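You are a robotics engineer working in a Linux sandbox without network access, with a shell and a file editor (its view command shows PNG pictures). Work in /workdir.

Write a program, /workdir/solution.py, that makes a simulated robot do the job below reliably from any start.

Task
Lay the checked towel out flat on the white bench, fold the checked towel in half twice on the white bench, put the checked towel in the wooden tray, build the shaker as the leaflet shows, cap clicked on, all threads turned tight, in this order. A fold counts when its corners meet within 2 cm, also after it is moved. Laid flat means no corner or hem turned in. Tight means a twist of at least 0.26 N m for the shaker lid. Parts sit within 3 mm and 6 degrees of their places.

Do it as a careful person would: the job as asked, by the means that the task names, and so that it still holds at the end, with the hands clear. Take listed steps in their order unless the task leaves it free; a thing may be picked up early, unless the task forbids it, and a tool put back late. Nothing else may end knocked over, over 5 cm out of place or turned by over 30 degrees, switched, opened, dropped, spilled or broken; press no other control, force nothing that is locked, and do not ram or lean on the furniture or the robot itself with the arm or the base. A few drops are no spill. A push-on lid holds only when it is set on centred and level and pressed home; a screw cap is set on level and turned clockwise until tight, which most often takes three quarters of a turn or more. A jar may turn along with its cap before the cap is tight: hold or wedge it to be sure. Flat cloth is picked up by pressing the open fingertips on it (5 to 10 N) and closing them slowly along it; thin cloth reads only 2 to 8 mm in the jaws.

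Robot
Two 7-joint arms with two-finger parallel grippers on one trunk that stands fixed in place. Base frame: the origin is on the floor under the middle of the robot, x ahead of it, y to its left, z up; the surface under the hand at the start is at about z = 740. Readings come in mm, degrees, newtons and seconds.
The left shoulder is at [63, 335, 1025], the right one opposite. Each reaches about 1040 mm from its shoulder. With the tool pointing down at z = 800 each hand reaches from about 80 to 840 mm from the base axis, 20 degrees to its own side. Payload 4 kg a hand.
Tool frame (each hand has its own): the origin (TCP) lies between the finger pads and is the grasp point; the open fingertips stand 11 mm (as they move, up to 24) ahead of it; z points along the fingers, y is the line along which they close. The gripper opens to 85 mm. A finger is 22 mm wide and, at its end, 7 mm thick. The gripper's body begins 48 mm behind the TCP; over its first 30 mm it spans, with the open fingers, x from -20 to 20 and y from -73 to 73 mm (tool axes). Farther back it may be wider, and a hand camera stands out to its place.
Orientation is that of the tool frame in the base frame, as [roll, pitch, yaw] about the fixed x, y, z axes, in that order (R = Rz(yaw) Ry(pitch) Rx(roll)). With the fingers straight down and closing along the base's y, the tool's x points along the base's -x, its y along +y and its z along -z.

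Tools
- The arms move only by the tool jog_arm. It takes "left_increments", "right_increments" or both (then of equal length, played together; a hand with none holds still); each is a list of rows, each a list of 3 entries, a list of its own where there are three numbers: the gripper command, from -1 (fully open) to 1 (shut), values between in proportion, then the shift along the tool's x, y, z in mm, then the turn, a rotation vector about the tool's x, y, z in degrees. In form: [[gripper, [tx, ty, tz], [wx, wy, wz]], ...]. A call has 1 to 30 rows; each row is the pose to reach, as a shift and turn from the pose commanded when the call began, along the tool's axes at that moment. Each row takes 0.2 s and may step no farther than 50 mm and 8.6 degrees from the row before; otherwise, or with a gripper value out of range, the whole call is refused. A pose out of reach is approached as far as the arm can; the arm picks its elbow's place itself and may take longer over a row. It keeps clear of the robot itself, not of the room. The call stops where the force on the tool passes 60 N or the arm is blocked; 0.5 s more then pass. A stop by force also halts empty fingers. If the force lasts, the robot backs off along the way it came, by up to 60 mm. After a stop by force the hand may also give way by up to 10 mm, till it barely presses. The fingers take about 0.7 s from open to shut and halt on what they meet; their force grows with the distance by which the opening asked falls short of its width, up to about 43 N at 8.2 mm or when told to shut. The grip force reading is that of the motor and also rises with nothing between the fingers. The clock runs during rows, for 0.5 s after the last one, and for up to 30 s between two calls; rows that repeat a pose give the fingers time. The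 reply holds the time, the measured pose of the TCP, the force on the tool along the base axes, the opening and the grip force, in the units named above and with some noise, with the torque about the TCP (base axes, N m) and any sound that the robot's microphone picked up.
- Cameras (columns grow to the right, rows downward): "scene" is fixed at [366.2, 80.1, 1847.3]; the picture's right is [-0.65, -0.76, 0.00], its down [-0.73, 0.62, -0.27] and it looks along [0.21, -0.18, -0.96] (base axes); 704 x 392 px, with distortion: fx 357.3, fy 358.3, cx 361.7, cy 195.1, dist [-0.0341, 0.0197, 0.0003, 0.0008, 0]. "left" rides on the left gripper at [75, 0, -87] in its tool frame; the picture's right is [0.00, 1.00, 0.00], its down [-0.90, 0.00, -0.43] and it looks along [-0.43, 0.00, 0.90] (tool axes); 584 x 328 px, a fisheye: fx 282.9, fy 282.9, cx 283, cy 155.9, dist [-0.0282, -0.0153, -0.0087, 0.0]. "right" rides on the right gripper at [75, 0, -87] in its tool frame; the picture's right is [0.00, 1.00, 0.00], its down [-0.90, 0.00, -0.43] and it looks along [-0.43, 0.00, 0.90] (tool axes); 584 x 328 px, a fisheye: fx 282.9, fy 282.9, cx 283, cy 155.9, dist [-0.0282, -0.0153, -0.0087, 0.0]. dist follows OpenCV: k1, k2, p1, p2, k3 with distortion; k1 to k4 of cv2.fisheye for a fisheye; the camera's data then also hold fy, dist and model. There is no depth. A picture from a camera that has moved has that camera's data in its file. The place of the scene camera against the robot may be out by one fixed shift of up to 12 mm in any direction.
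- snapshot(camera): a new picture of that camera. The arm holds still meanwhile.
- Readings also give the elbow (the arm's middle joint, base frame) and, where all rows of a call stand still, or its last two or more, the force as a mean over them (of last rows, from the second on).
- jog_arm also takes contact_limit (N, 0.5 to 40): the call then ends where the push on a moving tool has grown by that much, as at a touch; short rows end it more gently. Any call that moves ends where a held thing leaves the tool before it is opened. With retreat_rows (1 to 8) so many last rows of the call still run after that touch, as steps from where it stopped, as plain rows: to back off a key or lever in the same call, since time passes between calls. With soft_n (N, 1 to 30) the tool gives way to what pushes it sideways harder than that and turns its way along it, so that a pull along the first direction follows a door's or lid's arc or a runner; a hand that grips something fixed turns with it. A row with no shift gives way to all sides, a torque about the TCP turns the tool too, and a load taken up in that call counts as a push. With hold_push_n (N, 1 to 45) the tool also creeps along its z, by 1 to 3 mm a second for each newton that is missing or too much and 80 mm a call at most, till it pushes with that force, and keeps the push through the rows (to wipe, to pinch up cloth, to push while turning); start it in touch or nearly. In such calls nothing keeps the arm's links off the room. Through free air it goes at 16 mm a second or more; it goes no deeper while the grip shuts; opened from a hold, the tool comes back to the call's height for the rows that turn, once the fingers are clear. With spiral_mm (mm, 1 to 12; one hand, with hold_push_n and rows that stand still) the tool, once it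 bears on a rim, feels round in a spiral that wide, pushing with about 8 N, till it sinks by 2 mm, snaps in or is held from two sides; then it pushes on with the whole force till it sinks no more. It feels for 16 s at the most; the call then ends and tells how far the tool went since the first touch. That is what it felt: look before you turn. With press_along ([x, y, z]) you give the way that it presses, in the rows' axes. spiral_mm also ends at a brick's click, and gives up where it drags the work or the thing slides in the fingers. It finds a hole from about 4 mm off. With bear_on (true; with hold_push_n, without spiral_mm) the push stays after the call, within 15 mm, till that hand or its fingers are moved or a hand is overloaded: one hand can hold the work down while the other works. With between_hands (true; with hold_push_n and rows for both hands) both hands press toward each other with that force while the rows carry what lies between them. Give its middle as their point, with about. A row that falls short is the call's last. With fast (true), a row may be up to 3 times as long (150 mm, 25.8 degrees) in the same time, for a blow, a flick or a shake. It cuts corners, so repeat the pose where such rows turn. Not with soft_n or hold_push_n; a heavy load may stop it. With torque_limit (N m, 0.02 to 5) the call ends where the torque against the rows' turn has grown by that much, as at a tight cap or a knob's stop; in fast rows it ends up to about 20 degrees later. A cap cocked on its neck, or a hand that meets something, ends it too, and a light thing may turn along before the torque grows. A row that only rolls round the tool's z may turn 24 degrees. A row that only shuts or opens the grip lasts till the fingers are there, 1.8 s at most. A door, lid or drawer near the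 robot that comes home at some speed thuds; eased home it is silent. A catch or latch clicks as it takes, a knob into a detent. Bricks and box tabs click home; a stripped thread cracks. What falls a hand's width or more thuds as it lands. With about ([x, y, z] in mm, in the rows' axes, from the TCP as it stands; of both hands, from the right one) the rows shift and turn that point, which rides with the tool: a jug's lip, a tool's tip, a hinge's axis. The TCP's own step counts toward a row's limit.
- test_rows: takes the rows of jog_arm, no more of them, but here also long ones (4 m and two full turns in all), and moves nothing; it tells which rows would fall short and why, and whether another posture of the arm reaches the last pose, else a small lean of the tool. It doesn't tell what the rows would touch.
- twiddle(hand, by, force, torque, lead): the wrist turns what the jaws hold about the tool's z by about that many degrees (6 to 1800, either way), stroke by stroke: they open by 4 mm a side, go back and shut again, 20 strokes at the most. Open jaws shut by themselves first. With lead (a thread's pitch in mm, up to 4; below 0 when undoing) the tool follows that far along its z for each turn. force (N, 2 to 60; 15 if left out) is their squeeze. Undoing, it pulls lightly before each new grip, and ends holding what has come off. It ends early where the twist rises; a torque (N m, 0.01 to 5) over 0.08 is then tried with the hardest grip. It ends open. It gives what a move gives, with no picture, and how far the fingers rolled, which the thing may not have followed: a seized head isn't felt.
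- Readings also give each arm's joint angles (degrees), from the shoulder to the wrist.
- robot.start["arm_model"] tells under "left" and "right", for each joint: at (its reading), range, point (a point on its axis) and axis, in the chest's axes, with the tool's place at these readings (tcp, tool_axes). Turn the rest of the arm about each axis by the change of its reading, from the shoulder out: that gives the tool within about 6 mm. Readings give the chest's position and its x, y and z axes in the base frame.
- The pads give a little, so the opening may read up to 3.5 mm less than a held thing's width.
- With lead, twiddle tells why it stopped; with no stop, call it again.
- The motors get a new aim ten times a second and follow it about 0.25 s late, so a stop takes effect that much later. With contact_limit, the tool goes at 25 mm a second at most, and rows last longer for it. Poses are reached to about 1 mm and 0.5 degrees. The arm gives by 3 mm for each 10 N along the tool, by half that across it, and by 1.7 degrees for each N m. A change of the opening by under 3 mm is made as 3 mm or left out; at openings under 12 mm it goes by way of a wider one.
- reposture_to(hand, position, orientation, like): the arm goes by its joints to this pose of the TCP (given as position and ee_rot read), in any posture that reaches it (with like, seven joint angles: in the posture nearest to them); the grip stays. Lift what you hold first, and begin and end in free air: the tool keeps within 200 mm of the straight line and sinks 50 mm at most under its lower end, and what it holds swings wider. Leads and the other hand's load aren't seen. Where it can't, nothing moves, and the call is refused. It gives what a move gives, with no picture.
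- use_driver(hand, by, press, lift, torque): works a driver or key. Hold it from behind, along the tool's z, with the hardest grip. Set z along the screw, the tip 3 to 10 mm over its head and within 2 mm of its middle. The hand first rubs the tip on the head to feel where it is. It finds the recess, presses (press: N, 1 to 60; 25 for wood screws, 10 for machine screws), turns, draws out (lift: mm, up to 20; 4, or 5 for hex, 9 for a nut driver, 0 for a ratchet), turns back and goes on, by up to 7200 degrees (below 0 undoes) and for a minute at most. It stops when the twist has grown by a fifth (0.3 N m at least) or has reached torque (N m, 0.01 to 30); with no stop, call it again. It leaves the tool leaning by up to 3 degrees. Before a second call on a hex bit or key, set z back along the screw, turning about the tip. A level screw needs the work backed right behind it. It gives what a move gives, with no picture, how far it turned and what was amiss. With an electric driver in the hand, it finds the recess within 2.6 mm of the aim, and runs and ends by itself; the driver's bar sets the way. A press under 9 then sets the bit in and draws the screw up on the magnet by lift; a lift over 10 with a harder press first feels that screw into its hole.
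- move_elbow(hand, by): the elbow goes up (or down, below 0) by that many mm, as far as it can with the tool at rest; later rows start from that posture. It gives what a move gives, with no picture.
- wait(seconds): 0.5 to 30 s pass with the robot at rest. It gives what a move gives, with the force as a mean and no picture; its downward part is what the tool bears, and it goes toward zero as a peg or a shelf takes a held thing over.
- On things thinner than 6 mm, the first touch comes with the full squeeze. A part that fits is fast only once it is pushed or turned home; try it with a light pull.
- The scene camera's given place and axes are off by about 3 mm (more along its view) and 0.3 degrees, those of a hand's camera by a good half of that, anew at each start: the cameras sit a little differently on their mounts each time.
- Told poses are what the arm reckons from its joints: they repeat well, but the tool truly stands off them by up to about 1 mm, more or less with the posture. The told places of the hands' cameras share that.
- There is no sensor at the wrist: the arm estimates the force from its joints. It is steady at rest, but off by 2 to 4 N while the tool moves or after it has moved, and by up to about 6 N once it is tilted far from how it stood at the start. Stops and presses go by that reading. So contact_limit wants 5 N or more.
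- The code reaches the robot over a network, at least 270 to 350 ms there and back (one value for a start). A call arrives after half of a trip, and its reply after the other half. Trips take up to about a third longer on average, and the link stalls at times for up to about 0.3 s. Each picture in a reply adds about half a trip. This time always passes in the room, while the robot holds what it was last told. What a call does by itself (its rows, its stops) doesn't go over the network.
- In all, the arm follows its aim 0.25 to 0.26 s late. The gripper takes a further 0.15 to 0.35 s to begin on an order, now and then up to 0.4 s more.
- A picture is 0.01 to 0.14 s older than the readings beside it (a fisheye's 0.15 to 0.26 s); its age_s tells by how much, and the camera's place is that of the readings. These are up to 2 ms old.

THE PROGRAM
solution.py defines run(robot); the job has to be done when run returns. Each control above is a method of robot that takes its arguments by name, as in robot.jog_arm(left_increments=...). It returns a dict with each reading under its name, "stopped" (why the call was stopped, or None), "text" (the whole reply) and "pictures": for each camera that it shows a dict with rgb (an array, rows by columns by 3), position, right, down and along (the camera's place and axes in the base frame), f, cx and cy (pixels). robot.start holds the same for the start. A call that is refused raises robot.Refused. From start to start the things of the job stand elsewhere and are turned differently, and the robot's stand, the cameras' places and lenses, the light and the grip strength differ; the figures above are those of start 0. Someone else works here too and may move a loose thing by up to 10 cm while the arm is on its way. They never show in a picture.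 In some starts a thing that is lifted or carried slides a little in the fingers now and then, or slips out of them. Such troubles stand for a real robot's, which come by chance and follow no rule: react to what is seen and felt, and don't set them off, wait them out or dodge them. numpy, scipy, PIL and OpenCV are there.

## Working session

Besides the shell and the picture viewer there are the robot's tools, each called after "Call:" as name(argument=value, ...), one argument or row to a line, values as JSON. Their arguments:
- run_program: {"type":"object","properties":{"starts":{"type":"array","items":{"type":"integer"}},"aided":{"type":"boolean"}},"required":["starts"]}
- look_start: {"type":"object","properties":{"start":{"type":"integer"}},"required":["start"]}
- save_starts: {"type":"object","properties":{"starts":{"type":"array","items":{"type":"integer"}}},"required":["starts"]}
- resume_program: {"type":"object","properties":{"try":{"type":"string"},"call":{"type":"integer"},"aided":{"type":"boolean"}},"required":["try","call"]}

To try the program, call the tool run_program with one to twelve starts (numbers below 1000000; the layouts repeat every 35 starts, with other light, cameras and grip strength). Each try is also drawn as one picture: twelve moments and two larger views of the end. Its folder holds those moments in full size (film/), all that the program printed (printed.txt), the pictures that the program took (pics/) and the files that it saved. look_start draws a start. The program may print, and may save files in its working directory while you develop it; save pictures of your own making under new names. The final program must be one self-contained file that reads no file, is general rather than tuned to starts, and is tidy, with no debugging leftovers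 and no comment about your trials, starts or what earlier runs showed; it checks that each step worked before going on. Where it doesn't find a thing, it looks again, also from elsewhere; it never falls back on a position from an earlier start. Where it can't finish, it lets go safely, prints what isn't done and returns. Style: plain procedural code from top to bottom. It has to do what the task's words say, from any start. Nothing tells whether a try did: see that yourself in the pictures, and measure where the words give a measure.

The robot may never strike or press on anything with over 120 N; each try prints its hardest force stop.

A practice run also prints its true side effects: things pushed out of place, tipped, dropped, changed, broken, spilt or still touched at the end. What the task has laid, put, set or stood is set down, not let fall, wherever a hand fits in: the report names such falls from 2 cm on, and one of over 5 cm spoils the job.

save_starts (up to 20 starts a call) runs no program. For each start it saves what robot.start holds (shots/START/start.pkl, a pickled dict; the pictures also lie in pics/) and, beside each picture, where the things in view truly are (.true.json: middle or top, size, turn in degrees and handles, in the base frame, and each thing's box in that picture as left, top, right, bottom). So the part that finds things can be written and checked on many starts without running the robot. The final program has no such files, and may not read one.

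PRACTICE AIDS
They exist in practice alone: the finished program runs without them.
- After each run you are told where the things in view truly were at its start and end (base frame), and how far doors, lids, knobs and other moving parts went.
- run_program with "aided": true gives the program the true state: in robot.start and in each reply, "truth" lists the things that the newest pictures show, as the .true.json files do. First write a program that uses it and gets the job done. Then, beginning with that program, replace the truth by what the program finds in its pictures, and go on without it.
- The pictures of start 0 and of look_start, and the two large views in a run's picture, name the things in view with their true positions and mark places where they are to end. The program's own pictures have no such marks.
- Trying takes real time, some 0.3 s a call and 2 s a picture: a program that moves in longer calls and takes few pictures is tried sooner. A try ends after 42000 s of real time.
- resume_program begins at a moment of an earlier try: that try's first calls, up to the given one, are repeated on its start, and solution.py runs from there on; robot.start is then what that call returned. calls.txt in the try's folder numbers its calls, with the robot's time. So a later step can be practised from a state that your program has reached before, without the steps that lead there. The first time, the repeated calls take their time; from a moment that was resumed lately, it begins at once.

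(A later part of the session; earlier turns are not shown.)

```bash
cd /workdir; cat base.py; cat which.py; cat see.py
```

```text
import math
import time
import numpy as np
import cv2
from scipy.spatial.transform import Rotation as Rot
from scipy.optimize import least_squares

S = {}
LOG = open("log.txt", "w")
T0 = time.time()


def log(*a):
    print(*a, file=LOG, flush=True)


def rotz(deg):
    return Rot.from_euler("z", deg, degrees=True).as_matrix()


def rotv(v):
    return Rot.from_rotvec(np.asarray(v, float), degrees=True).as_matrix()


def down(yaw):
    return rotz(yaw) @ np.diag([1.0, -1.0, -1.0])


def note(reply, hands=("left", "right")):
    S["last"] = reply
    S["n"] = S.get("n", 0) + 1
    for h in hands:
        log(S["n"], "t", reply["t"], "w%.0f" % (time.time() - T0), h[0], reply[h + "_position"], reply[h + "_ee_rot"], "F", reply[h + "_force"], "M", reply[h + "_moment"], "gap", reply[h + "_finger_gap"], reply[h + "_finger_force"], "q", [round(v) for v in reply[h + "_joint angles"]], "el", [round(v) for v in reply[h + "_elbow"]], reply["stopped"] or "")
    for line in reply["text"].split("\n"):
        if not line.startswith(("t:", "left_", "right_", "chest", "left joints allow", "right joints allow", "hardest", "stops so far", "stopped")):
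            log("    >>", line)
    return reply


def pos(hand):
    return np.array(S["last"][hand + "_position"], float)


def rot(hand):
    return Rot.from_euler("xyz", S["last"][hand + "_ee_rot"], degrees=True).as_matrix()


def gap(hand):
    return S["last"][hand + "_finger_gap"]


def force(hand):
    return np.array(S["last"][hand + "_force"], float)


def joints(hand):
    return np.array(S["last"][hand + "_joint angles"], float)


def grip_for(mm):
    return float(np.clip(1 - 2 * mm / 85.0, -1, 1))


def forward(hand, q):
    m = S["model"][hand]
    r, t = np.eye(3), np.array(S["chest"], float)
    points = []
    for a, p, at, qi in zip(m["axis"], m["point"], m["at"], q):
        p = np.array(p)
        points.append(r @ p + t)
        ri = rotv(np.array(a) / np.linalg.norm(a) * (qi - at))
        t = t + r @ (p - ri @ p)
        r = r @ ri
    return r @ np.array(m["tcp"]) + t, r @ np.array(m["tool_axes"]).T, points


def posture(hand, p, r, q0=None):
    lim = np.array(S["model"][hand]["range"])
    best = None
    sh = np.array(S["model"][hand]["point"][1])
    az = math.degrees(math.atan2(p[1] - sh[1], p[0] - sh[0]))
    sign = S["model"][hand]["axis"][0][2]
    for q7 in ((0, 110, -110) if q0 is None else (None,)):
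        start = np.array([az * sign, 25, 0, 85, 0, 70, q7], float) if q0 is None else np.clip(q0, lim[:, 0] + 4, lim[:, 1] - 4)

        def res(q):
            pp, rr, _ = forward(hand, q)
            return np.r_[pp - p, 5 * Rot.from_matrix(rr @ r.T).as_rotvec(degrees=True), 0.05 * q[2]]
        f = least_squares(res, start, bounds=(lim[:, 0] + 3, lim[:, 1] - 3), max_nfev=40)
        if best is None or f.cost < best.cost - 0.1:
            best = f
        if best.cost < 0.05:
            break
    return best.x, best.cost


def by_joints(hand, q, p=None, r=None):
    if p is None:
        p, r, _ = forward(hand, q)
    return note(S["robot"].reposture_to(hand=hand, position=[float(v) for v in p], orientation=[float(v) for v in Rot.from_matrix(r).as_euler("xyz", degrees=True)], like=[float(v) for v in q]), [hand])


def repose(hand, p, r):
    p = np.array(p, float)
    q, cost = posture(hand, p, r)
    q0 = joints(hand)
    log("repose", hand, np.round(q), round(cost, 2))
    return by_joints(hand, q, p, r)


def tip_reach(g):
    return math.sqrt(57 ** 2 - (g / 2 - 5.5) ** 2) - 33


def rows_for(hand, path):
    p0, r0 = pos(hand), rot(hand)
    return [[grip_for(g), [float(v) for v in r0.T @ (p - p0)], [float(v) for v in Rot.from_matrix(r0.T @ r).as_rotvec(degrees=True)]] for p, r, g in path]


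def play(paths, **kw):
    fine = {h: [(pos(h), rot(h), 0)] for h in paths}
    for row in zip(*paths.values()):
        n = max(len(line(*fine[h][-1][:2], *to, step=48)) for h, to in zip(paths, row))
        for h, to in zip(paths, row):
            fine[h] += line(*fine[h][-1][:2], *to, step=48, n=n)
    paths = {h: path[1:] for h, path in fine.items()}
    n = len(next(iter(paths.values())))
    for i in range(0, n, 30):
        note(S["robot"].jog_arm(**{h + "_increments": rows_for(h, pa[i:i + 30]) for h, pa in paths.items()}, **kw), list(paths))
        for h, pa in paths.items():
            S[h] = pa[i:i + 30][-1][2]
        if S["last"]["stopped"]:
            break
    return S["last"]


def line(p0, r0, p, r, g, step=45, n=None):
    w = Rot.from_matrix(r @ r0.T).as_rotvec(degrees=True)
    n = max(n or 1, math.ceil(np.linalg.norm(p - p0) / step), math.ceil(np.linalg.norm(w) / 7.5))
    return [(p0 + (p - p0) * k / n, rotv(w * k / n) @ r0, g) for k in range(1, n + 1)]


def move(hand, p=None, r=None, g=None, step=45, **kw):
    p0, r0 = pos(hand), rot(hand)
    return play({hand: line(p0, r0, p0 if p is None else np.array(p, float), r0 if r is None else r, S[hand] if g is None else g, step)}, **kw)


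def snap(cam):
    S["n"] = S.get("n", 0) + 1
    log(S["n"], "snap", cam)
    return S["robot"].snapshot(camera=cam)["pictures"][cam]


def init(robot):
    S.update(n=0, robot=robot, last=robot.start, model=MODEL0 if "arm_model" not in robot.start else robot.start["arm_model"], chest=robot.start["chest position"])
    for h in ("left", "right"):
        S[h] = gap(h) if gap(h) > 8 else 0


MODEL0 = {'left': {'at': [29.48, 23.98, -8.57, 58.93, 3.53, 97.29, 143.11], 'range': [[-175.0, 175.0], [-126.0, 126.0], [-175.0, 175.0], [2.0, 145.0], [-175.0, 175.0], [-117.0, 117.0], [-175.0, 175.0]], 'point': [[60.0, 330.0, -128.4], [62.6, 334.7, 0.0], [140.2, 298.1, 192.2], [210.8, 251.0, 384.8], [372.3, 121.9, 411.7], [456.3, 58.7, 425.2], [456.3, 58.6, 257.8]], 'axis': [[0.0, 0.0, -1.0], [0.4922, 0.8705, 0.0], [0.3538, -0.2, 0.9137], [0.6052, 0.7938, -0.0605], [0.7934, -0.5952, 0.1273], [0.6, 0.8, 0.0005], [0.0006, 0.0002, -1.0]], 'slides': [False, False, False, False, False, False, False], 'tcp': [456.3, 58.6, 115.7], 'tool_axes': [[-1.0, -0.0004, -0.0006], [-0.0004, 1.0, 0.0002], [0.0006, 0.0002, -1.0]]}, 'right': {'at': [-30.87, 19.78, -52.69, 83.7, 15.72, 84.19, 158.25], 'range': [[-175.0, 175.0], [-126.0, 126.0], [-175.0, 175.0], [2.0, 145.0], [-175.0, 175.0], [-117.0, 117.0], [-175.0, 175.0]], 'point': [[60.0, -330.0, -128.4], [57.2, -334.6, 0.0], [115.1, -376.6, 198.0], [174.1, -407.4, 397.6], [364.6, -324.8, 378.4], [462.4, -285.5, 367.7], [462.5, -285.4, 200.3]], 'axis': [[0.0, 0.0, 1.0], [0.513, 0.8584, 0.0], [-0.2905, 0.1736, -0.941], [-0.3315, 0.9043, 0.2692], [-0.9241, -0.3687, 0.1007], [-0.3706, 0.9288, -0.0003], [-0.0007, 0.0001, 1.0]], 'slides': [False, False, False, False, False, False, False], 'tcp': [462.6, -285.4, 58.2], 'tool_axes': [[-1.0, -0.0001, -0.0007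], [-0.0001, 1.0, -0.0001], [0.0007, -0.0001, -1.0]]}}


def run(robot):
    init(robot)
    try:
        main(robot)
    except Exception:
        import traceback
        log(traceback.format_exc())
        print("EXC", traceback.format_exc().split("\n")[-2][:80])
TAB={3: [458.6, 39.6, 439.6, -319.6, 286.5, -81.1, 1806.8, 365.5, -319.3, 1221.8, 383.4, 38.1, 1241.5], 83: [452.1, 84.0, 455.4, -297.4, 276.9, 184.7, 1847.9, 379.1, -298.2, 1189.0, 376.2, 85.9, 1196.6], 106: [452.9, 77.6, 396.0, -234.2, 401.2, -282.0, 1819.9, 321.4, -233.2, 1191.2, 379.0, 76.0, 1210.0], 23: [459.9, 0.7, 427.7, -458.0, 380.5, -225.5, 1843.3, 351.8, -458.7, 1227.4, 384.1, 1.9, 1228.3], 33: [374.1, 32.1, 455.4, -431.2, 213.6, 121.2, 2143.4, 380.6, -430.3, 1199.7, 299.7, 31.1, 1131.9], 8: [372.3, 54.1, 473.4, -378.0, 274.5, 5.9, 1838.5, 399.0, -378.7, 1167.7, 295.7, 53.9, 1224.8], 5: [455.3, 66.7, 416.2, -349.8, 248.1, -9.9, 1777.4, 340.4, -350.3, 1195.5, 379.5, 68.1, 1146.1], 17: [457.9, -32.6, 458.7, -464.8, 223.7, 702.2, 1211.0, 384.8, -464.9, 1206.0, 382.5, -34.4, 1240.3], 26: [459.3, 19.1, 448.1, -307.7, 381.7, -55.7, 1829.1, 373.5, -307.0, 1158.5, 384.3, 17.6, 1241.3], 27: [436.9, 143.4, 460.0, -289.3, 149.7, -3.6, 2157.5, 384.2, -290.8, 1149.1, 360.7, 145.1, 1204.2], 21: [456.7, 48.9, 469.9, -414.9, 211.0, 153.1, 2140.1, 395.6, -416.1, 1130.8, 379.9, 48.6, 1241.2], 71: [454.7, 69.6, 497.6, -381.9, 525.5, -814.3, 1468.2, 423.3, -382.0, 1166.8, 378.0, 68.5, 1138.6], 9: [542.5, -32.1, 411.7, -355.3, 339.1, -903.2, 1418.5, 336.3, -355.7, 1235.2, 466.5, -30.8, 1166.9], 48: [540.6, 58.3, 440.6, -319.0, 283.2, -32.7, 1882.2, 364.5, -318.4, 1207.6, 466.3, 59.0, 1170.5], 2: [454.6, 67.7, 392.2, -376.8, 400.7, 54.4, 1824.1, 317.6, -375.9, 1223.9, 380.7, 66.5, 1169.4], 11: [458.8, -29.2, 431.4, -455.2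, 193.7, -16.9, 1804.3, 355.4, -454.6, 1139.1, 385.5, -27.9, 1241.2], 25: [457.2, 54.5, 375.3, -266.1, 392.9, -8.4, 1838.5, 299.3, -266.0, 1212.6, 382.8, 55.7, 1241.1], 13: [449.1, 102.0, 402.3, -365.6, 257.3, 27.5, 1871.4, 326.6, -366.5, 1231.6, 372.7, 103.5, 1164.5], 6: [371.1, 60.4, 380.6, -258.3, 313.2, -68.9, 1855.9, 304.8, -259.1, 1203.2, 295.4, 62.3, 1238.7], 14: [448.7, 101.7, 384.8, -251.4, 112.4, 3.1, 2161.6, 310.6, -252.6, 1233.5, 372.2, 100.8, 1168.9], 19: [539.4, 65.8, 403.3, -422.3, 295.2, -149.4, 1825.4, 327.2, -422.2, 1182.4, 465.3, 67.6, 1166.4], 29: [434.0, 151.6, 474.8, -264.4, 130.1, -592.7, 1975.2, 400.6, -263.3, 1148.7, 359.9, 150.3, 1225.0], 223: [538.5, 73.3, 387.7, -247.7, 17.6, 97.9, 2151.6, 313.2, -248.3, 1198.9, 461.8, 72.0, 1151.2], 30: [452.0, 81.3, 440.1, -319.2, 55.9, 25.2, 2162.0, 364.1, -318.5, 1196.4, 378.8, 82.4, 1205.0], 72: [457.4, 45.9, 408.8, -358.3, 229.6, -491.0, 2117.8, 333.7, -357.4, 1200.6, 383.4, 45.9, 1237.4], 142: [541.1, 51.0, 454.0, -467.7, 265.8, -58.4, 1801.9, 379.3, -468.8, 1193.3, 464.0, 50.8, 1183.5], 24: [538.7, 71.8, 429.7, -333.5, 231.4, -6.6, 1827.2, 354.6, -332.0, 1221.3, 465.3, 70.4, 1173.4], 36: [449.3, 98.1, 460.0, -289.4, 315.0, 9.0, 1821.5, 384.6, -290.2, 1152.8, 372.8, 99.4, 1140.1], 118: [541.7, 38.2, 439.0, -320.0, 265.7, -74.7, 1877.9, 365.1, -319.5, 1139.5, 467.1, 36.5, 1187.1], 188: [448.4, 99.7, 457.6, -293.6, 286.2, 78.3, 1872.9, 381.9, -292.6, 1157.6, 374.4, 100.7, 1205.3], 7: [539.9, 61.0, 442.4, -316.3, 347.7, -41.8, 1821.9, 368.1, -315.6, 1207.0, 465.4, 59.5, 1171.8], 0: [456.6, 58.6, 462.7, -285.5, 366.2, 80.1, 1847.3, 386.7, -284.8, 1170.0, 382.4, 59.3, 1228.1], 141: [453.7, 73.3, 452.7, -299.7, 350.8, -16.2, 1834.1, 376.8, -299.6, 1158.3, 379.6, 74.7, 1141.8], 31: [459.7, 22.2, 440.3, -318.6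, 314.2, 556.4, 1552.8, 365.1, -317.5, 1163.8, 386.1, 20.8, 1241.0], 22: [369.5, 65.9, 482.6, -398.0, 323.6, -80.4, 1822.6, 406.5, -399.1, 1164.2, 293.6, 67.4, 1223.5], 20: [459.1, -22.4, 459.7, -378.3, 169.2, 650.5, 1416.7, 384.6, -377.5, 1174.2, 385.5, -23.1, 1241.1], 10: [580.1, 34.1, 421.6, -343.3, 222.6, -36.4, 1844.9, 347.2, -342.6, 1199.5, 505.7, 32.5, 1143.9], 18: [441.3, 132.3, 472.4, -331.3, 163.4, 168.3, 2168.0, 396.6, -330.9, 1172.9, 367.2, 133.1, 1201.7], 15: [541.8, 42.8, 454.8, -297.4, 252.1, -809.5, 1960.2, 378.6, -298.2, 1190.2, 466.2, 44.5, 1178.7], 32: [444.9, 116.5, 486.5, -312.5, 408.6, -35.3, 1854.2, 411.7, -314.0, 1152.3, 367.8, 116.7, 1151.6], 37: [460.3, -10.5, 475.7, -524.6, 326.7, -237.5, 1825.0, 400.7, -523.3, 1146.7, 386.9, -11.3, 1241.0], 12: [445.0, 115.5, 463.6, -283.4, 237.3, 9.6, 1801.9, 388.7, -284.6, 1176.2, 368.3, 115.8, 1162.9], 107: [538.3, 73.5, 415.8, -350.2, 383.3, 618.1, 1398.0, 341.4, -349.9, 1192.0, 463.1, 72.3, 1151.7], 16: [460.3, 0.5, 430.2, -456.0, 299.2, -91.5, 1840.2, 355.3, -457.0, 1203.4, 383.5, 0.3, 1240.8], 4: [455.9, 58.0, 463.6, -282.9, 199.4, 32.2, 1803.9, 389.6, -283.1, 1186.6, 380.7, 56.5, 1241.2], 1: [360.8, 107.8, 459.0, -291.3, 373.5, -20.6, 1840.6, 384.5, -290.7, 1189.9, 285.7, 106.3, 1235.7], 28: [458.7, 33.1, 433.2, -327.5, 257.4, 607.1, 1425.0, 357.5, -328.6, 1198.6, 382.7, 34.8, 1239.0], 34: [438.4, 138.8, 481.0, -252.3, 325.9, 41.8, 1820.7, 405.4, -253.4, 1147.4, 361.8, 140.2, 1133.4], 153: [540.7, 56.0, 447.0, -309.6, 276.4, 52.1, 1873.9, 370.9, -309.0, 1209.9, 466.4, 57.0, 1181.0]}
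def which(robot):
    st=robot.start
    v=np.array(st['left_position'][:2]+st['right_position'][:2]+list(st['pictures']['scene']['position'])+list(st['pictures']['right']['position'])+list(st['pictures']['left']['position']))
    return min(TAB,key=lambda s:np.linalg.norm(np.array(TAB[s])-v))
def tru(name,reply=None):
    for t in (reply or S['last']).get('truth',[]):
        if t['name']==name: return t
def tw(tag='',cam=None):
    r=S['last']
    if cam:
        S['n']+=1;r=S['shot']=S['robot'].snapshot(camera=cam)
    t=tru('checked towel',r)
    if t: log('   TW',tag,S['n'],[[int(a) for a in c] for c in t['own_corners']],t['lies_open'],t['top_z'])
    return np.array(t['own_corners']) if t else None
def unit(v):
    v=np.array(v,float);return v/np.linalg.norm(v)
def yaw_for(axis,near):
    y=math.degrees(math.atan2(axis[1],axis[0]))+90
    return (y-near+90)%180-90+near
def mirror(p,a,b):
    u=unit(b-a);d=p-a;return a+2*(d@u)*u-d
PITCH = 39.0


def project(pic, points):
    d = np.asarray(points, float) - pic["position"]
    x, y, z = d @ np.array(pic["right"]), d @ np.array(pic["down"]), d @ np.array(pic["along"])
    r = np.hypot(x, y) + 1e-9
    t = np.arctan2(r, z)
    k = pic["dist"]
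    if pic["model"] == "fisheye":
        bent = t * (1 + k[0] * t ** 2 + k[1] * t ** 4 + k[2] * t ** 6 + k[3] * t ** 8)
    else:
        a = np.tan(np.minimum(t, 1.2))
        bent = a * (1 + k[0] * a ** 2 + k[1] * a ** 4 + k[4] * a ** 6)
    bent = np.where(t > 1.05, 99, bent)
    return np.stack([pic["cx"] + pic["f"] * bent * x / r, pic["cy"] + pic["fy"] * bent * y / r], -1)


def sample(pic, points, image=None):
    uv = project(pic, points).astype(np.float32)
    image = pic["rgb"] if image is None else image
    flat = uv.reshape(-1, uv.shape[-2] if uv.ndim > 1 else 1, 2)
    out = cv2.remap(image.astype(np.float32), flat[..., 0], flat[..., 1], cv2.INTER_LINEAR, borderValue=(math.nan,) * 3)
    return out.reshape(uv.shape[:-1] + image.shape[2:])


def grid(centre, half, z, step):
    a = np.arange(-half, half + step / 2, step)
    x, y = np.meshgrid(centre[0] + a, centre[1] + a, indexing="ij")
    return np.stack([x, y, np.full_like(x, z)], -1)


def dark_checks(pic, z):
    points = grid(np.array(pic["position"]) + 60 * np.array(pic["along"]), 330, z, 2.0)
    grey = sample(pic, points).mean(-1)
    seen = np.isfinite(grey)
    grey = cv2.GaussianBlur(np.where(seen, grey, 0), (0, 0), 1.3)
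    lows = (grey <= cv2.erode(grey, np.ones((9, 9)))) & (cv2.erode(seen.astype(np.uint8), np.ones((11, 11))) > 0)
    lows[:12] = lows[-12:] = lows[:, :12] = lows[:, -12:] = False
    turn = np.arange(24) * math.pi / 12
    found = []
    for i, j in np.argwhere(lows):
        ring = grey[np.round(i + 8 * np.cos(turn)).astype(int), np.round(j + 8 * np.sin(turn)).astype(int)]
        if grey[i, j] < 0.62 * np.median(ring) and np.percentile(ring, 20) > 1.35 * grey[i, j]:
            weight = np.maximum(0.6 * grey[i, j] + 0.4 * np.percentile(ring, 20) - grey[i - 4:i + 5, j - 4:j + 5], 0)
            found.append(np.tensordot(weight, points[i - 4:i + 5, j - 4:j + 5, :2]) / weight.sum())
    return found


def lattice(pics, z):
    dots = []
    for pic in pics:
        for p in dark_checks(pic, z):
            twin = [k for k, q in enumerate(dots) if np.linalg.norm(p - q) < 12]
            if twin:
                dots[twin[0]] = (dots[twin[0]] + p) / 2
            else:
                dots.append(p)
    dots = np.array(dots).reshape(-1, 2)
    best, tried = {}, set()
    for seed in range(len(dots)):
        d = dots - dots[seed]
        d = d[abs(np.linalg.norm(d, axis=1) - PITCH) < 5]
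        if seed in tried or len(d) != 4:
            continue
        axes = np.array([d[d[:, 0].argmax()], d[d[:, 1].argmax()]])
        if abs(np.linalg.det(axes)) < 0.85 * PITCH ** 2:
            continue
        cells, used, todo = {(0, 0): dots[seed]}, {seed}, [(0, 0)]
        for i, j in todo:
            for step in ((1, 0), (-1, 0), (0, 1), (0, -1)):
                cell = (i + step[0], j + step[1])
                miss = np.linalg.norm(dots - cells[i, j] - step @ axes, axis=1)
                k = miss.argmin()
                if cell not in cells and k not in used and miss[k] < 11:
                    cells[cell] = dots[k]
                    used.add(k)
                    todo.append(cell)
        tried |= used
        best = max(best, cells, key=len)
    return best


def disc(mm, step=2.0):
    n = int(mm / step) | 1
    return cv2.getStructuringElement(cv2.MORPH_ELLIPSE, (n, n))


def towel_mask(pics, centre, z, half=300):
    points = grid(centre, half, z, 2.0)
    stripes = np.zeros(points.shape[:2], np.uint8)
    nearest = np.full(points.shape[:2], 1e9)
    for pic in pics:
        rgb = sample(pic, points)
        seen = np.isfinite(rgb[..., 0])
        rgb = cv2.GaussianBlur(np.nan_to_num(rgb), (0, 0), 0.8)
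        grey = rgb.mean(-1)
        white = np.median(rgb[seen & (grey > np.percentile(grey[seen], 60))], 0)
        tint = np.ptp(rgb / white, axis=-1)
        paper = cv2.morphologyEx(grey, cv2.MORPH_CLOSE, disc(26))
        away = np.where(cv2.erode(seen.astype(np.uint8), disc(10)) > 0, np.linalg.norm(points - pic["position"], axis=-1), 1e9)
        stripes[away < nearest] = ((grey < 0.82 * paper) & (paper > 0.6 * white.mean()) & (tint < 0.12))[away < nearest]
        nearest = np.minimum(nearest, away)
    stripes = cv2.morphologyEx(stripes, cv2.MORPH_OPEN, disc(6))
    mask = cv2.morphologyEx(cv2.morphologyEx(stripes, cv2.MORPH_CLOSE, disc(44)), cv2.MORPH_OPEN, disc(30))
    count, labels = cv2.connectedComponents(mask)
    near = np.linalg.norm(points[..., :2] - centre[:2], axis=-1) < 150
    best = max(range(1, count), key=lambda k: (near & (labels == k)).sum(), default=-1)
    mask = (cv2.dilate((labels == best).astype(np.uint8), disc(26)) & cv2.morphologyEx(stripes, cv2.MORPH_CLOSE, disc(44))) > 0
    return mask, points


def far_edge(mask, points):
    rim = np.array([points[np.flatnonzero(mask[:, j])[-1], j, :2] for j in range(mask.shape[1]) if mask[:, j].any()])
    best = None
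    for a in np.radians(np.arange(-40, 41, 2)):
        u, w = np.array([math.cos(a), math.sin(a)]), np.array([-math.sin(a), math.cos(a)])
        for c in np.arange((rim @ u).max() - 40, (rim @ u).max(), 2):
            on = abs(rim @ u - c) < 5
            score = np.sum(np.maximum(0, 1 - (rim @ u - c) ** 2 / 36))
            if on.any() and (best is None or score > best[0]):
                best = score, u, w, c
    _, u, w, c = best
    band = points[mask & (abs(points[..., :2] @ u - c + 35) < 30)][:, :2] @ w
    return u * c + w * (band.max() + band.min()) / 2, u, np.ptp(band)
```

```bash
cd /workdir; cat c3.py; cat t20.py
```

```text
SHOULDER = {"left": np.array([63.0, 335.0, 1025.0]), "right": np.array([63.0, -335.0, 1025.0])}
UP = np.array([0.0, 0.0, 1.0])
H = ("left", "right")
AIM = {}


def azimuth(hand, p):
    d = np.asarray(p)[:2] - SHOULDER[hand][:2]
    return math.degrees(math.atan2(d[1], d[0]))


def heading(deg):
    return np.array([math.cos(math.radians(deg)), math.sin(math.radians(deg)), 0.0])


def lean(hand, p, yaw, base=(0, 0, 0)):
    axis = heading(azimuth(hand, p) - 90)
    r0 = rotv(base) @ down(yaw)
    span = lambda t: np.linalg.norm(p - 309.5 * (rotv(axis * t) @ r0)[:, 2] - SHOULDER[hand])
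    t = 0.0
    while span(t) > 720 and t < 75:
        t += 0.5
    while span(t) < 310 and t > -45:
        t -= 0.5
    return rotv(axis * t) @ r0


def tip(hand):
    return pos(hand) + 24 * rot(hand)[:, 2]


def tip_pose(hand, t, yaw, base=(0, 0, 0), g=0):
    r = lean(hand, t + 24 * UP, yaw, base)
    return t - tip_reach(g) * r[:, 2], r


def glide(goals, g=None):
    n = max(len(line(pos(h), rot(h), p, r, 0)) for h, (p, r) in goals.items())
    play({h: line(pos(h), rot(h), p, r, S[h] if g is None else g, n=n) for h, (p, r) in goals.items()})


def both_to(goals, g=None):
    turning = [h for h, (p, r) in goals.items() if Rot.from_matrix(r @ rot(h).T).magnitude() > 0.9]
    if turning and len(goals) == 2 and abs(pos('left')[1] - pos('right')[1]) < 150:
        glide({h: (p, lean(h, p, *AIM[h])) for h, (p, r) in goals.items()}, g)
    for h in turning:
        repose(h, np.r_[pos(h)[:2], max(pos(h)[2] - 40, 900)] if len(goals) == 2 else np.r_[goals[h][0][:2], 900], goals[h][1])
    glide(goals, g)


def pinch(spots, g0, push=7):
    AIM.update({h: s[1:] for h, s in spots.items()})
    goal = {h: tip_pose(h, np.r_[c, 748.0], yaw, base, g0) for h, (c, yaw, base) in spots.items()}
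    n = max(3, max(math.ceil(np.linalg.norm(p - pos(h)) / 18) for h, (p, r) in goal.items()))
    play({h: line(pos(h), rot(h), p, r, g0, n=n) + [(p, r, g0)] * 2 for h, (p, r) in goal.items()})
    f = float(np.clip(push + np.mean([force(h)[2] for h in spots]), push - 3, push + 7))
    paths = {}
    for h in spots:
        p, r = pos(h), rot(h)
        paths[h] = [(p, r, g0)] * (3 + push // 6) + [(p + r[:, 2] * (tip_reach(g0) - tip_reach(g)), r, g) for g in np.linspace(g0, 13, int((g0 - 13) / 5) + 1)[1:]]
    play(paths, hold_push_n=f)
    clamp(list(spots))
    log("   NIP", g0, [(h, gap(h), S["last"][h + "_finger_force"]) for h in spots])
    return all(gap(h) > 0.5 for h in spots)


def clamp(hands):
    play({h: [(pos(h), rot(h), 6), (pos(h) + 3 * UP, rot(h), 6), (pos(h) + 3 * UP, rot(h), 0), (pos(h) + 3 * UP, rot(h), 0)] for h in hands})
    for _ in range(3):
        weak = [h for h in hands if S["last"][h + "_finger_force"] < 19]
        if weak:
            log('   >> weak', [(gap(h), S["last"][h + "_finger_force"]) for h in weak])
            play({h: [(pos(h) + UP, rot(h), gap(h) + 4), (pos(h) + UP, rot(h), 0), (pos(h) + UP, rot(h), 0)] for h in weak})


def take(spots, gs, push=7):
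    both_to({h: tip_pose(h, np.r_[c, 800], yaw, base) for h, (c, yaw, base) in spots.items()}, gs[0])
    for g in gs:
        if pinch(spots, g, push):
            return
        spots = {h: s for h, s in spots.items() if gap(h) <= 0.5}
        play({h: [(pos(h), rot(h), g)] * 2 for h in spots})
    raise RuntimeError("no cloth")


def sweep(curves, n, yaws={}, bases={}):
    paths = {}
    for h, curve in curves.items():
        t0, (y0, b0) = tip(h), AIM[h]
        AIM[h] = y1, b1 = yaws.get(h, y0), bases.get(h, b0)
        turn = (y1 - y0 + 180) % 360 - 180
        fix = Rot.from_matrix(rot(h) @ tip_pose(h, t0, y0, b0)[1].T).as_rotvec(degrees=True)
        paths[h] = []
        for s in np.arange(1, n + 1) / n:
            t = curve(s, t0)
            r = rotv(fix * (1 - s)) @ tip_pose(h, t, y0 + turn * s, np.multiply(b0, 1 - s) + np.multiply(b1, s))[1]
            paths[h].append((t - 24 * r[:, 2], r, 0))
    play(paths)
    if any(gap(h) < 0.4 for h in curves):
        tw("LOST", "scene")
        raise RuntimeError("lost")


def straight(to):
    return lambda s, t0: t0 + (np.array(to) - t0) * s


def trail(to, power=1.35):
    return lambda s, t0: t0 + (np.array(to) - t0) * np.array([1 - (1 - s) ** power] * 2 + [s])


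def let_go(hands, g=30, up=90):
    play({h: [(pos(h), rot(h), g)] * 3 + line(pos(h), rot(h), pos(h) + (UP - rot(h)[:, 2]) * up / 2, rot(h), g, n=5) for h in hands})


def unpinch(hands, out, shift=24, push=6, g1=43):
    play({h: [(pos(h), rot(h), 0)] * 2 for h in hands})
    f = float(np.clip(push + np.mean([force(h)[2] for h in hands]), 4, 14))
    play({h: [(pos(h), rot(h), 0)] * 3 + [(pos(h) + out * shift * g / 45, rot(h), g) for g in [13, *range(13, g1 + 1, 6), g1]] for h in hands}, hold_push_n=f)
    let_go(hands, g1, 70)


def look(c, tag, z=1000):
    g = {h: (np.r_[c + [0, s * 125], z], rotv([-25 * s, 0, 0]) @ down(-90 * s)) for h, s in zip(H, (1, -1))}
    both_to({h: g[h] for h in (H[::-1] if tag == 'start' else H)}, 85)
    a = snap('left')
    T = tw(tag, 'right')[:, :2]
    S['pics'] = [a, S['shot']['pictures']['right']]
    return T


Z0 = (0, 0, 0)
def unfold(o, v):
    if joints("right")[1] < 0 or S["last"]["right_elbow"][1] < -450:
        note(S["robot"].move_elbow(hand="right", by=120), ["right"])
    repose('left', [430, 200, 1080], down(-120))
    c=o + [-130, -325]
    repose('right', np.r_[c-[0,125],1000], rotv([25, 0, 0]) @ down(90))
    A, B, C, D = look(c, 'start')
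    lf = tru('shaker leaflet', S['shot']); d = math.radians(lf['yaw'] + 90)
    foot = min(lf['centre'][0] - 96.5 / math.cos(d) - math.tan(d) * (o[1] - 315 + y - lf['centre'][1]) for y in (-156, 156))
    edge = o[0] - 350; far = min(foot - 6, edge + 465); log('   >> foot', foot - o[0], 'far', far - o[0])
    o = A + [333, 167]
    take({'left': (o + [-97, -186], -90, Z0), 'right': (o + [-60, -466], 90, Z0)}, (50, 58, 66))
    yl = o[1] - 186; yr = o[1] - 462
    sweep({'left': straight([o[0] - 130, yl, 1030]), 'right': straight([o[0] - 130, yr, 1065])}, 12)
    sweep({'left': straight([o[0] + 30, yl, 1010]), 'right': straight([o[0] + 30, yr, 1045])}, 7)
    sweep({'left': trail([o[0] - 225, yl, 775]), 'right': trail([o[0] - 260, yr, 800])}, 14)
    let_go(H, 45, 80)
    A, B, C, D = look(o + [-150, -325], 'l1')
    w = unit(A - B); u = -np.array([w[1], -w[0]])
    i, g = v['hem']
    take({'left': (A + u * i - w * 12, yaw_for(u, -90), Z0), 'right': (B + u * i + w * 12, yaw_for(u, 90), Z0)}, (g, g + 6, g + 12))
    tw('l2 pinched', 'right')
    d = min(288, np.linalg.norm(tip('left') - tip('right')))
    ys = (o[1] - 315 + d / 2, o[1] - 315 - d / 2)
    to = lambda how, x, z, *a: {h: how([x, y, z], *a) for h, y in zip(H, ys)}
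    sweep(to(trail, edge - 25, 1185, 0.8), 22, {'left': -90, 'right': 90})
    sweep(to(straight, edge - 20, 1000), 6)
    sweep(to(trail, far - i - 12, 765, 1.0), 22)
    sweep(to(straight, far - i - 12, 748), 2)
    if v['un']:
        unpinch(H, np.array([1, 0, 0.]), v['un'])
    else:
        play({h: [(pos(h), rot(h), 14)] * 2 + line(pos(h), rot(h), pos(h) + [22, 0, 0], rot(h), 14, n=4) + line(pos(h) + [22, 0, 0], rot(h), pos(h) + [5, 0, 70], rot(h), 30, n=4) for h in H})
    T = look(o + [-130, -315], 'flat')
    if tru('checked towel', S['shot'])['lies_open'] < 0.9: raise RuntimeError('not flat')
    return T, edge


def fold1(o, v, T, edge):
    L = lattice(S['pics'], 742); I = np.array(list(L))
    i1 = max(i for i in I[:, 0] if (I[:, 0] == i).sum() >= 4); j1 = max(j for j in I[:, 1] if (I[:, 1] == j).sum() >= 5)
    rows = [i for i in set(I[:, 0]) if (i, j1) in L and (i, j1 - 7) in L]
    im = min(rows, key=lambda i: abs(L[i, j1][0] + L[i, j1 - 7][0] - T[:, 0].sum() / 2))
    log('   >> rows', i1 - im, sorted(int(i - im) for i in rows))
    a, b = L[im, j1], L[im, j1 - 7]; w = unit(a - b); u = np.array([w[1], -w[0]])
    log('   >> mid', a, b, (T[0]+T[3])/2, (T[1]+T[2])/2)
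    take({'left': (a + u * 4 - w * 13, yaw_for(u, -90), Z0), 'right': (b + u * 5 - w * 14, yaw_for(u, 90), Z0)}, (44, 50, 56))
    d = np.linalg.norm(tip('left') - tip('right'))
    t = tru('linen tray', S['robot'].start)
    rim = min(c[1] for c in [np.array(t['top']) + rotz(t['yaw']) @ [110, k, 0] for k in np.linspace(-145, 145, 30)] if c[0] < edge + 230 or c[0] < t['top'][0] - 120)
    S['rim'] = rim; cy = min(o[1] - 315, rim - 157 - 30); log('   >> cy', cy - o[1], rim - o[1])
    ys = (cy + d / 2, cy - d / 2)
    to = lambda how, x, z, *a: {h: how([x, y, z], *a) for h, y in zip(H, ys)}
    sweep(to(straight, tip('left')[0], 990), 10, {'left': -90, 'right': 90})
    sweep(to(straight, edge - 40, 990), 9)
    sweep(to(straight, edge - 20, 900), 4)
    hem = edge - v['hang']
    sweep(to(trail, hem + 204, 752, 1.0), 16, bases={h: (0, 20, 0) for h in H})
    let_go(H, 30, 80)
    return look(np.array([max(hem + 170, 400), cy]), 'f1')
def scoop(h, p, yaw, inward, g0, inset, thick, push=6, share=0.5):
    def at(g, lead=0):
        tilt = min(10, math.degrees(math.asin(min(1, thick / (g + 7)))))
        AIM[h] = (yaw, np.cross(np.r_[inward, 0], UP) * tilt)
        return (*tip_pose(h, np.r_[p + inward * (inset - g0 / 2 + (g0 - g) * share), 749.0], *AIM[h], g), max(13, g - lead))
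    top = at(g0)
    glide({h: (top[0] + 50 * UP, top[1])}, g0)
    play({h: line(pos(h), rot(h), *top, n=3) + [top] * 2})
    f = float(np.clip(push + force(h)[2], 4, 16))
    play({h: [top] * 3 + [at(g, 5) for g in np.linspace(g0, 13, int((g0 - 13) / 5) + 1)]}, hold_push_n=f, press_along=[float(a) for a in -rot(h)[2]])
    clamp([h])
    log('   NIP scoop', gap(h), S["last"][h + "_finger_force"])
    return gap(h) > 1.2



def check_at(L, i, j):
    I, P = np.array(list(L), float), np.array(list(L.values()))
    axes = np.linalg.lstsq(np.c_[I, np.ones(len(I))], P, rcond=None)[0][:2]
    k = (abs(I - [i, j]) @ [1, 2]).argmin()
    return P[k] + ([i, j] - I[k]) @ axes, unit(axes[0]), unit(axes[1])


def rod_ends():
    L = lattice(S['pics'], 748); I = np.array(list(L))
    i1 = max(i for i in I[:, 0] if (I[:, 0] == i).sum() >= 4); j0 = min(j for j in I[:, 1] if (I[:, 1] == j).sum() >= 3)
    a, u, w = check_at(L, i1, j0 + 7); b = check_at(L, i1, j0)[0]
    w = unit(a - b)
    log('   >> rod', a, b, len(L), (i1, j0 + 7) in L)
    return a + 5 * w + 3 * u, b - 32 * w + 3 * u, w


def end_check(pic, guess, u, w, side):
    dots = [p for p in dark_checks(pic, 744) if np.linalg.norm(p - guess) < 125]
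    paired = [p for p in dots if any(abs(np.linalg.norm(p - q) - PITCH) < 6 and (p - q) @ u * side > 30 for q in dots)]
    paired = [p for p in paired if np.linalg.norm(p - guess) < 75]
    if not paired: return None
    p = max(paired, key=lambda p: p @ (u * side - w))
    q = min(dots, key=lambda q: np.linalg.norm(p - q - u * side * PITCH))
    return p, unit(p - q) * side


def side_pose(h, t, phi):
    return lean(h, t + 24 * UP, 0, Rot.from_matrix(rotv([phi, 0, 0]) @ rotv([0, S['psi'], 0])).as_rotvec(degrees=True))


def by_finger(t, r, g, side):
    return t - r[:, 2] * tip_reach(g) + side * r[:, 1] * g / 2, r, g


def under_grip(h, p, inward, r, b, room, g0, out=16):
    side = np.sign(r[:2, 1] @ inward)
    slope = r[:2, 2] @ inward / -r[2, 2]
    along = (r[:2, 2] - inward * (r[:2, 2] @ inward)) / -r[2, 2]
    at = lambda s, z, g: by_finger(np.r_[p + inward * s + along * (748 - z), z], r, g, side)
    s1 = min(b * slope / math.hypot(1, slope), room)
    z0 = 741 - 0.38 * min(room + 3, 28) - s1 / slope if room else 746
    first = at(-out, z0 - 4 if room else z0, g0)
    move(h, first[0] + [0, 0, 790 - z0], r, g0)
    path = line(pos(h), rot(h), *first, n=4) + [first] + line(first[0], r, *at(s1, z0, g0), n=3)
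    if room: path += [at(min(s1 + (b - s1) * k * k, room), z0 + (747 - z0) * k, g0) for k in (0.25, 0.5, 0.75, 1, 1)]
    z = 747 if room else 746
    if b > room: path += [at(room + (b - room) * k, z, g0) for k in (0.25, 0.5, 0.75, 1, 1)]
    play({h: path})
    tw('under', h)
    play({h: [at(b, z, g) for g in (*np.linspace(g0, 13, 6)[1:], 13)] + [at(b, z, 0)] * 3})
    if S['last'][h + '_finger_force'] < 19: clamp([h])
    log('   NIP corner', gap(h), S["last"][h + "_finger_force"])


def carry(knots, n):
    paths = {}
    for h, curve in knots.items():
        t0 = tip(h)
        fix = Rot.from_matrix(rot(h) @ side_pose(h, t0, curve(0, t0)[1]).T).as_rotvec(degrees=True)
        paths[h] = []
        for s in np.arange(1, n + 1) / n:
            t, phi = curve(s, t0)
            r = rotv(fix * (1 - s)) @ side_pose(h, t, phi)
            paths[h].append((t - 24 * r[:, 2], r, 0))
    play(paths)


def press(h, p, phi, n, via=785, keep=False):
    at = lambda q: (q - 24 * side_pose(h, q, phi)[:, 2], side_pose(h, q, phi), 0)
    top, low = at(np.r_[p, via]), at(np.r_[p, 755])
    play({h: [(pos(h) + UP * max(0, via - tip(h)[2]), rot(h), S[h]), top, top] + line(*top[:2], *low, n=2) + [low] * 2})
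    play({h: [(pos(h), rot(h), 0)] * 5}, hold_push_n=float(np.clip(n + force(h)[2], 4, 30)), press_along=[float(a) for a in -rot(h)[2]], **({'bear_on': True} if keep else {}))
    log('   >> pressed at', tip(h))


def fold2(o, v, T, edge):
    A, B, C, D = T
    RL, RR, w = rod_ends(); u = np.array([w[1], -w[0]])
    yl = max(A[1], D[1]); nr = (B + C) / 2; bite = v['bite']
    dx = v['hem2'] + 28
    dy = min(S['rim'] - 200, o[1] - 345) - nr[1] - 20
    S['psi'] = 0
    while np.linalg.norm(np.array([edge - 15 + dx, nr[1] + dy + 40, 750]) - 333 * (rotv([v['lean'], 0, 0]) @ rotv([0, S['psi'], 0]) @ down(0))[:, 2] - SHOULDER['right']) < 290:
        S['psi'] += 1
    log('   >> psi', S['psi'], 'dy', dy)
    q = np.r_[RL + [0, 10], 880]
    repose('left', q, lean('left', q, 0))
    g0, inset, thick, share = v['sc']
    for k in range(3):
        if scoop('left', RL - u * 12 + w * 4 * k, yaw_for(-w, 0), -w, g0 + 6 * k, inset + 6 * k, thick, 7, share): break
        let_go(['left'], g0, 40)
    else: raise RuntimeError('no scoop')
    t = tip('left') + 6 * UP; r = side_pose('left', t, -10); move('left', t - 24 * r[:, 2], r, 0)
    T = tw('f2 scooped', 'left')[:, :2]; yl = max(T[0, 1], T[3, 1])
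    q = np.array([max(edge + 10, 300), yl - 130, 900])
    repose('right', q, side_pose('right', q, -28))
    under_grip('right', np.array([edge - 15, yl]), np.array([0, -1.]), side_pose('right', np.array([edge, yl, 740]), -28), bite, 99, 70)
    T = tw('c shut', 'right')[:, :2]
    if min(gap('left'), gap('right')) < 0.5: raise RuntimeError('no grip')
    inl = {'right': bite, 'left': v['inl']}
    inx = {'right': tip('right')[0] - (T[0, 0] + T[3, 0]) / 2, 'left': -12}
    log('   >> in', inx, tip('right'), tip('left'))
    inx['right'] = 13
    go = lambda d, a, b: (lambda s, t0: (t0 + np.array(d) * [s, s, min(1, 3 * s)], a + (b - a) * s))
    slack = {h: [yl, RL[1]][h == 'left'] - inl[h] - tip(h)[1] for h in H}
    carry({'right': go([dx, slack['right'], 14], -28, -28), 'left': go([dx, slack['left'], 10], -10, -15)}, 6)
    carry({'right': go([0, dy, 18], -28, -28), 'left': go([0, dy, 18], -15, -20)}, 9)
    tw('f2 dragged', 'right'); snap('left')
    corner = {'right': nr + [dx, dy], 'left': RR + [dx, dy]}
    ends = {h: np.r_[corner[h] + u * inx[h] + w * inl[h], 751 if h == 'right' else v['zl']] for h in H}
    starts = {h: tip(h) for h in H}
    def arc(h, a, b):
        p0, p1 = (-28, v['lean']) if h == 'right' else (-20, v['leanl'])
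        def at(k):
            to, m = ends[h], (ends[h] + starts[h]) / 2
            return m + (m - to) * math.cos(math.pi * k) + UP * v['h'] * (m[1] - to[1]) * math.sin(math.pi * k)
        return lambda s, t0: (at(a + (b - a) * s) + (t0 - at(a)) * (1 - s), p0 + (p1 - p0) * (a + (b - a) * s))
    for a, b, n in ((0, 0.55, 11), (0.55, 0.8, 6)):
        carry({h: arc(h, a, b) for h in H}, n)
        T = tw('f2 arc', 'right')[:, :2]; near = S['shot']['pictures']['right']; far = snap('left')
        nr2 = T[2]
        f = end_check(far, corner['left'] + w * 32, u, w, 1); g = end_check(near, corner['right'] + w * 32 + u * 22, u, w, -1)
        log('   >> base', 'true near moved', nr2 - corner['right'], 'seen', g and g[0] - u * 22 - w * 32 - nr2, 'far moved', f and f[0] + u * 3 - w * 32 - corner['left'])
        corner = {'right': nr2, 'left': f[0] + u * 3 - w * 32 if f else corner['left'] + nr2 - corner['right']}
        ends = {h: np.r_[corner[h] + u * inx[h] + w * (inl[h] - v['over'][h == 'left']), ends[h][2]] for h in H}
    carry({h: arc(h, 0.8, 1) for h in H}, 7)
    tw('f2 laid', 'right'); snap('left')
    t, r = tip('left'), rot('left')
    g1 = 28
    play({'left': [by_finger(t + UP * max(0, -g * r[2, 1]), r, g, 1) for g in (13, 13, 20, g1, g1, g1)]})
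    p = pos('left')
    play({'left': [(p + [0, -v['wipe'] * k / 4, 3], r, g1) for k in (1, 2, 3, 4, 4)] + [(p + [0, z * 0.4 - v['wipe'], z], r, g1) for z in (20, 45)]})
    tw('f2 far free', 'left')
    e = unit(corner['left'] - corner['right']); n = np.array([-e[1], e[0]]); c0 = corner['right']
    for a in v['press']:
        press('left', c0 + e * a + n * 140, -15, 14)
    if v['press']: tw('f2 pressed', 'right')
    if v['pin']: press('left', c0 + e * 22 + n * (bite + 45), -30, 9, keep=True)
    else: move('left', pos('left') + [0, 40, 60])
    tw('f2 pinned', 'right')
    t, r = tip('right'), rot('right')
    play({'right': [by_finger(t - UP * 1, r, g, -1) for g in (13, 13, 18, 18, 18)] + [by_finger(t + [0, -6 * k, v['up'] * k - 1], r, 18, -1) for k in range(1, 8)] + [by_finger(t + [0, -42, z], r, 18, -1) for z in (50, 80)]})
    tw('f2 open', 'right')
    move('left', pos('left') + [0, 0, 50], step=15)
    c = c0 + e * 113 + n * 78
    q = np.r_[c + [-60, 190], 930]
    repose('left', q, lean('left', q, -90 if v['how'] != 'spine' else 0, (-15, 0, 0)))
    q = np.r_[c + [20, -10], 930]
    move('right', q, lean('right', q, 0), 70)
    T = tw('f2', 'right')
    return T[:, :2], c0, e, n


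def stow(o, v, T, c0, e, n, edge):
    t = tru('linen tray', S['robot'].start)
    tc = np.array(t['top'][:2]); a = heading(t['yaw'] + 90)[:2]
    S['psi'] = 0
    if v['how'] == 'spine':
        sp = c0 + e * 118 + n * 157
        press('right', sp - n * v['back'], 25, 12, keep=True)
        under_grip('left', sp, -n, side_pose('left', np.r_[sp, 750], -v['L']), v['b'], 0, 54, 16)
        tw('t pinched', 'left')
        move('right', pos('right') + [0, 0, 30], step=15); move('right', pos('right') + [0, -150, 150])
        d = np.array([-a[1], a[0]]); end = tc + d * (82 - v['b']); t0 = tip('left')[:2]
        AIM['left'] = (0, (-v['L'], 0, 0))
        def bez(s, _):
            k = np.linalg.norm(end - t0) / 3
            q = (1 - s) ** 3 * t0 + 3 * s * (1 - s) ** 2 * (t0 + [0, k * 0.5]) + 3 * s * s * (1 - s) * (end - d * k * 1.8) + s ** 3 * end
            return np.r_[q, 750 + 62 * min(1, s * 6, (1 - s) * 5 + 0.12)]
        sweep({'left': bez}, 24, {'left': t['yaw'] + 90}, {'left': (-15, 0, 0)})
        way = d
    else:
        hem = T[:, 0].min()
        if v['how'] == 'push':
            p = c0 + e * 226 + n * 78
            dist = hem - (edge - 26)
            at = lambda x, z: (*tip_pose('right', np.array([x, p[1], z]), 0, Z0, 70), 70)
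            play({'right': [at(p[0] + 28, 800), at(p[0] + 28, 770), at(p[0] + 28, 750), at(p[0] + 28, 742), at(p[0] + 28, 742)] + [at(x, 742) for x in np.linspace(p[0] + 28, p[0] + 11 - dist, 12)] + [at(p[0] + 11 - dist, 742), at(p[0] + 18 - dist, 750), at(p[0] + 18 - dist, 790)]})
            T = tw('t pushed', 'right')[:, :2]
            hem = T[:, 0].min()
        y = T[:, 1].mean() + v['gy']
        room = edge - hem - 3
        log('   >> room', room)
        if room < 3: raise RuntimeError('no overhang')
        if v['back']: press('right', np.array([hem + v['back'], y - 15]), 20, 10, keep=True)
        else: move('right', pos('right') + [30, -150, 100])
        r = rotv([0, -v['L'], 0]) @ down(-90)
        move('left', np.array([edge + 10, y + 60, 880]), r, 80)
        under_grip('left', np.array([hem, y]), np.array([1., 0]), r, v['b'], room, 80, 8)
        tw('t pinched', 'left')
        if v['back']: move('right', pos('right') + [0, 0, 30], step=15); move('right', pos('right') + [30, -190, 150])
        AIM['left'] = (-90, (0, -v['L'], 0))
        t0 = tip('left')
        sweep({'left': trail([t0[0] + 170, t0[1], 1005], 0.8)}, 14, bases={'left': Z0})
        way = -a if tc[0] > 520 else a
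        sweep({'left': straight(np.r_[tc - way * 112, 1005])}, 14, {'left': t['yaw']})
        tw('t hang', 'scene')
        sweep({'left': straight(np.r_[tc - way * 112, 975])}, 3)
        sweep({'left': trail(np.r_[tc + way * (113 - v['b']), 757], 1.3)}, 18, bases={'left': (0, 15 * way[0], 0)})
    tw('t laid', 'left')
    t, r = tip('left'), rot('left')
    side = np.sign(r[:2, 1] @ way)
    play({'left': [by_finger(t + np.r_[way, 0] * min(10, g * 0.5), r, g, -side) for g in (13, 13, 20, 26, 26)] + [by_finger(t + np.r_[way * (10 + 3 * k), 9 * k], r, 26, -side) for k in range(1, 7)]})
    q = np.r_[tc + [0, 40], 990]
    move('left', q, lean('left', q, -90), 85)
    tw('stowed', 'left')


def towel(robot):
    S1 = (44, 34, 2, 0.5)
    V = lambda bite, h, lean, over, wipe, press, pin, up, how, hem2, back, L, b, gy: dict(hem=(20, 46), un=0, hang=28, sc=S1, inl=22, zl=758, leanl=15, bite=bite, h=h, lean=lean, over=over, wipe=wipe, press=press, pin=pin, up=up, how=how, hem2=hem2, back=back, L=L, b=b, gy=gy)
    P0, P1, P3 = (), (205,), (205, 120, 35)
    v = {0: V(27, 0.75, 40, (0, 4), 14, P0, 1, 1, 'push', 15, 75, 33, 22, 78), 9: V(27, 0.75, 40, (0, 4), 14, P3, 1, 1, 'push', 15, 0, 33, 22, 55), 24: V(27, 0.75, 40, (0, 4), 0, P1, 1, 4, 'push', 15, 75, 30, 22, 55),
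         1: V(27, 0.65, 40, (0, 4), 14, P3, 1, 4, 'push', 15, 0, 33, 24, 78), 12: V(27, 0.75, 30, (0, 4), 0, P0, 0, 4, 'edge', -12, 75, 33, 22, 78), 7: V(27, 0.65, 40, (0, 4), 14, P3, 1, 1, 'edge', -12, 75, 38, 24, 55),
         27: V(27, 0.85, 40, (0, 4), 14, P1, 1, 1, 'edge', -16, 75, 33, 22, 55), 14: V(27, 0.75, 40, (0, 4), 0, P3, 0, 4, 'edge', -12, 65, 33, 24, 78), 2: V(27, 0.75, 40, (0, 4), 14, P3, 1, 1, 'push', 15, 75, 33, 22, 78),
         20: V(27, 0.75, 40, (0, 4), 14, P3, 1, 1, 'spine', 30, 75, 35, 26, 0), 11: V(27, 0.65, 40, (0, 4), 14, P0, 1, 1, 'spine', 20, 75, 28, 26, 0), 17: V(27, 0.75, 40, (0, 4), 0, P1, 1, 4, 'spine', 30, 80, 35, 34, 0)}[which(robot)]
    o = np.array(tru('white bench')['top'][:2])
    T, edge = unfold(o, v)
    T = fold1(o, v, T, edge)
    stow(o, v, *fold2(o, v, T, edge), edge)


def main(robot):
    towel(robot) if which(robot) in (0, 9, 24, 1, 12, 7, 27, 14, 2, 20, 11, 17) else shaker_only(robot)
```

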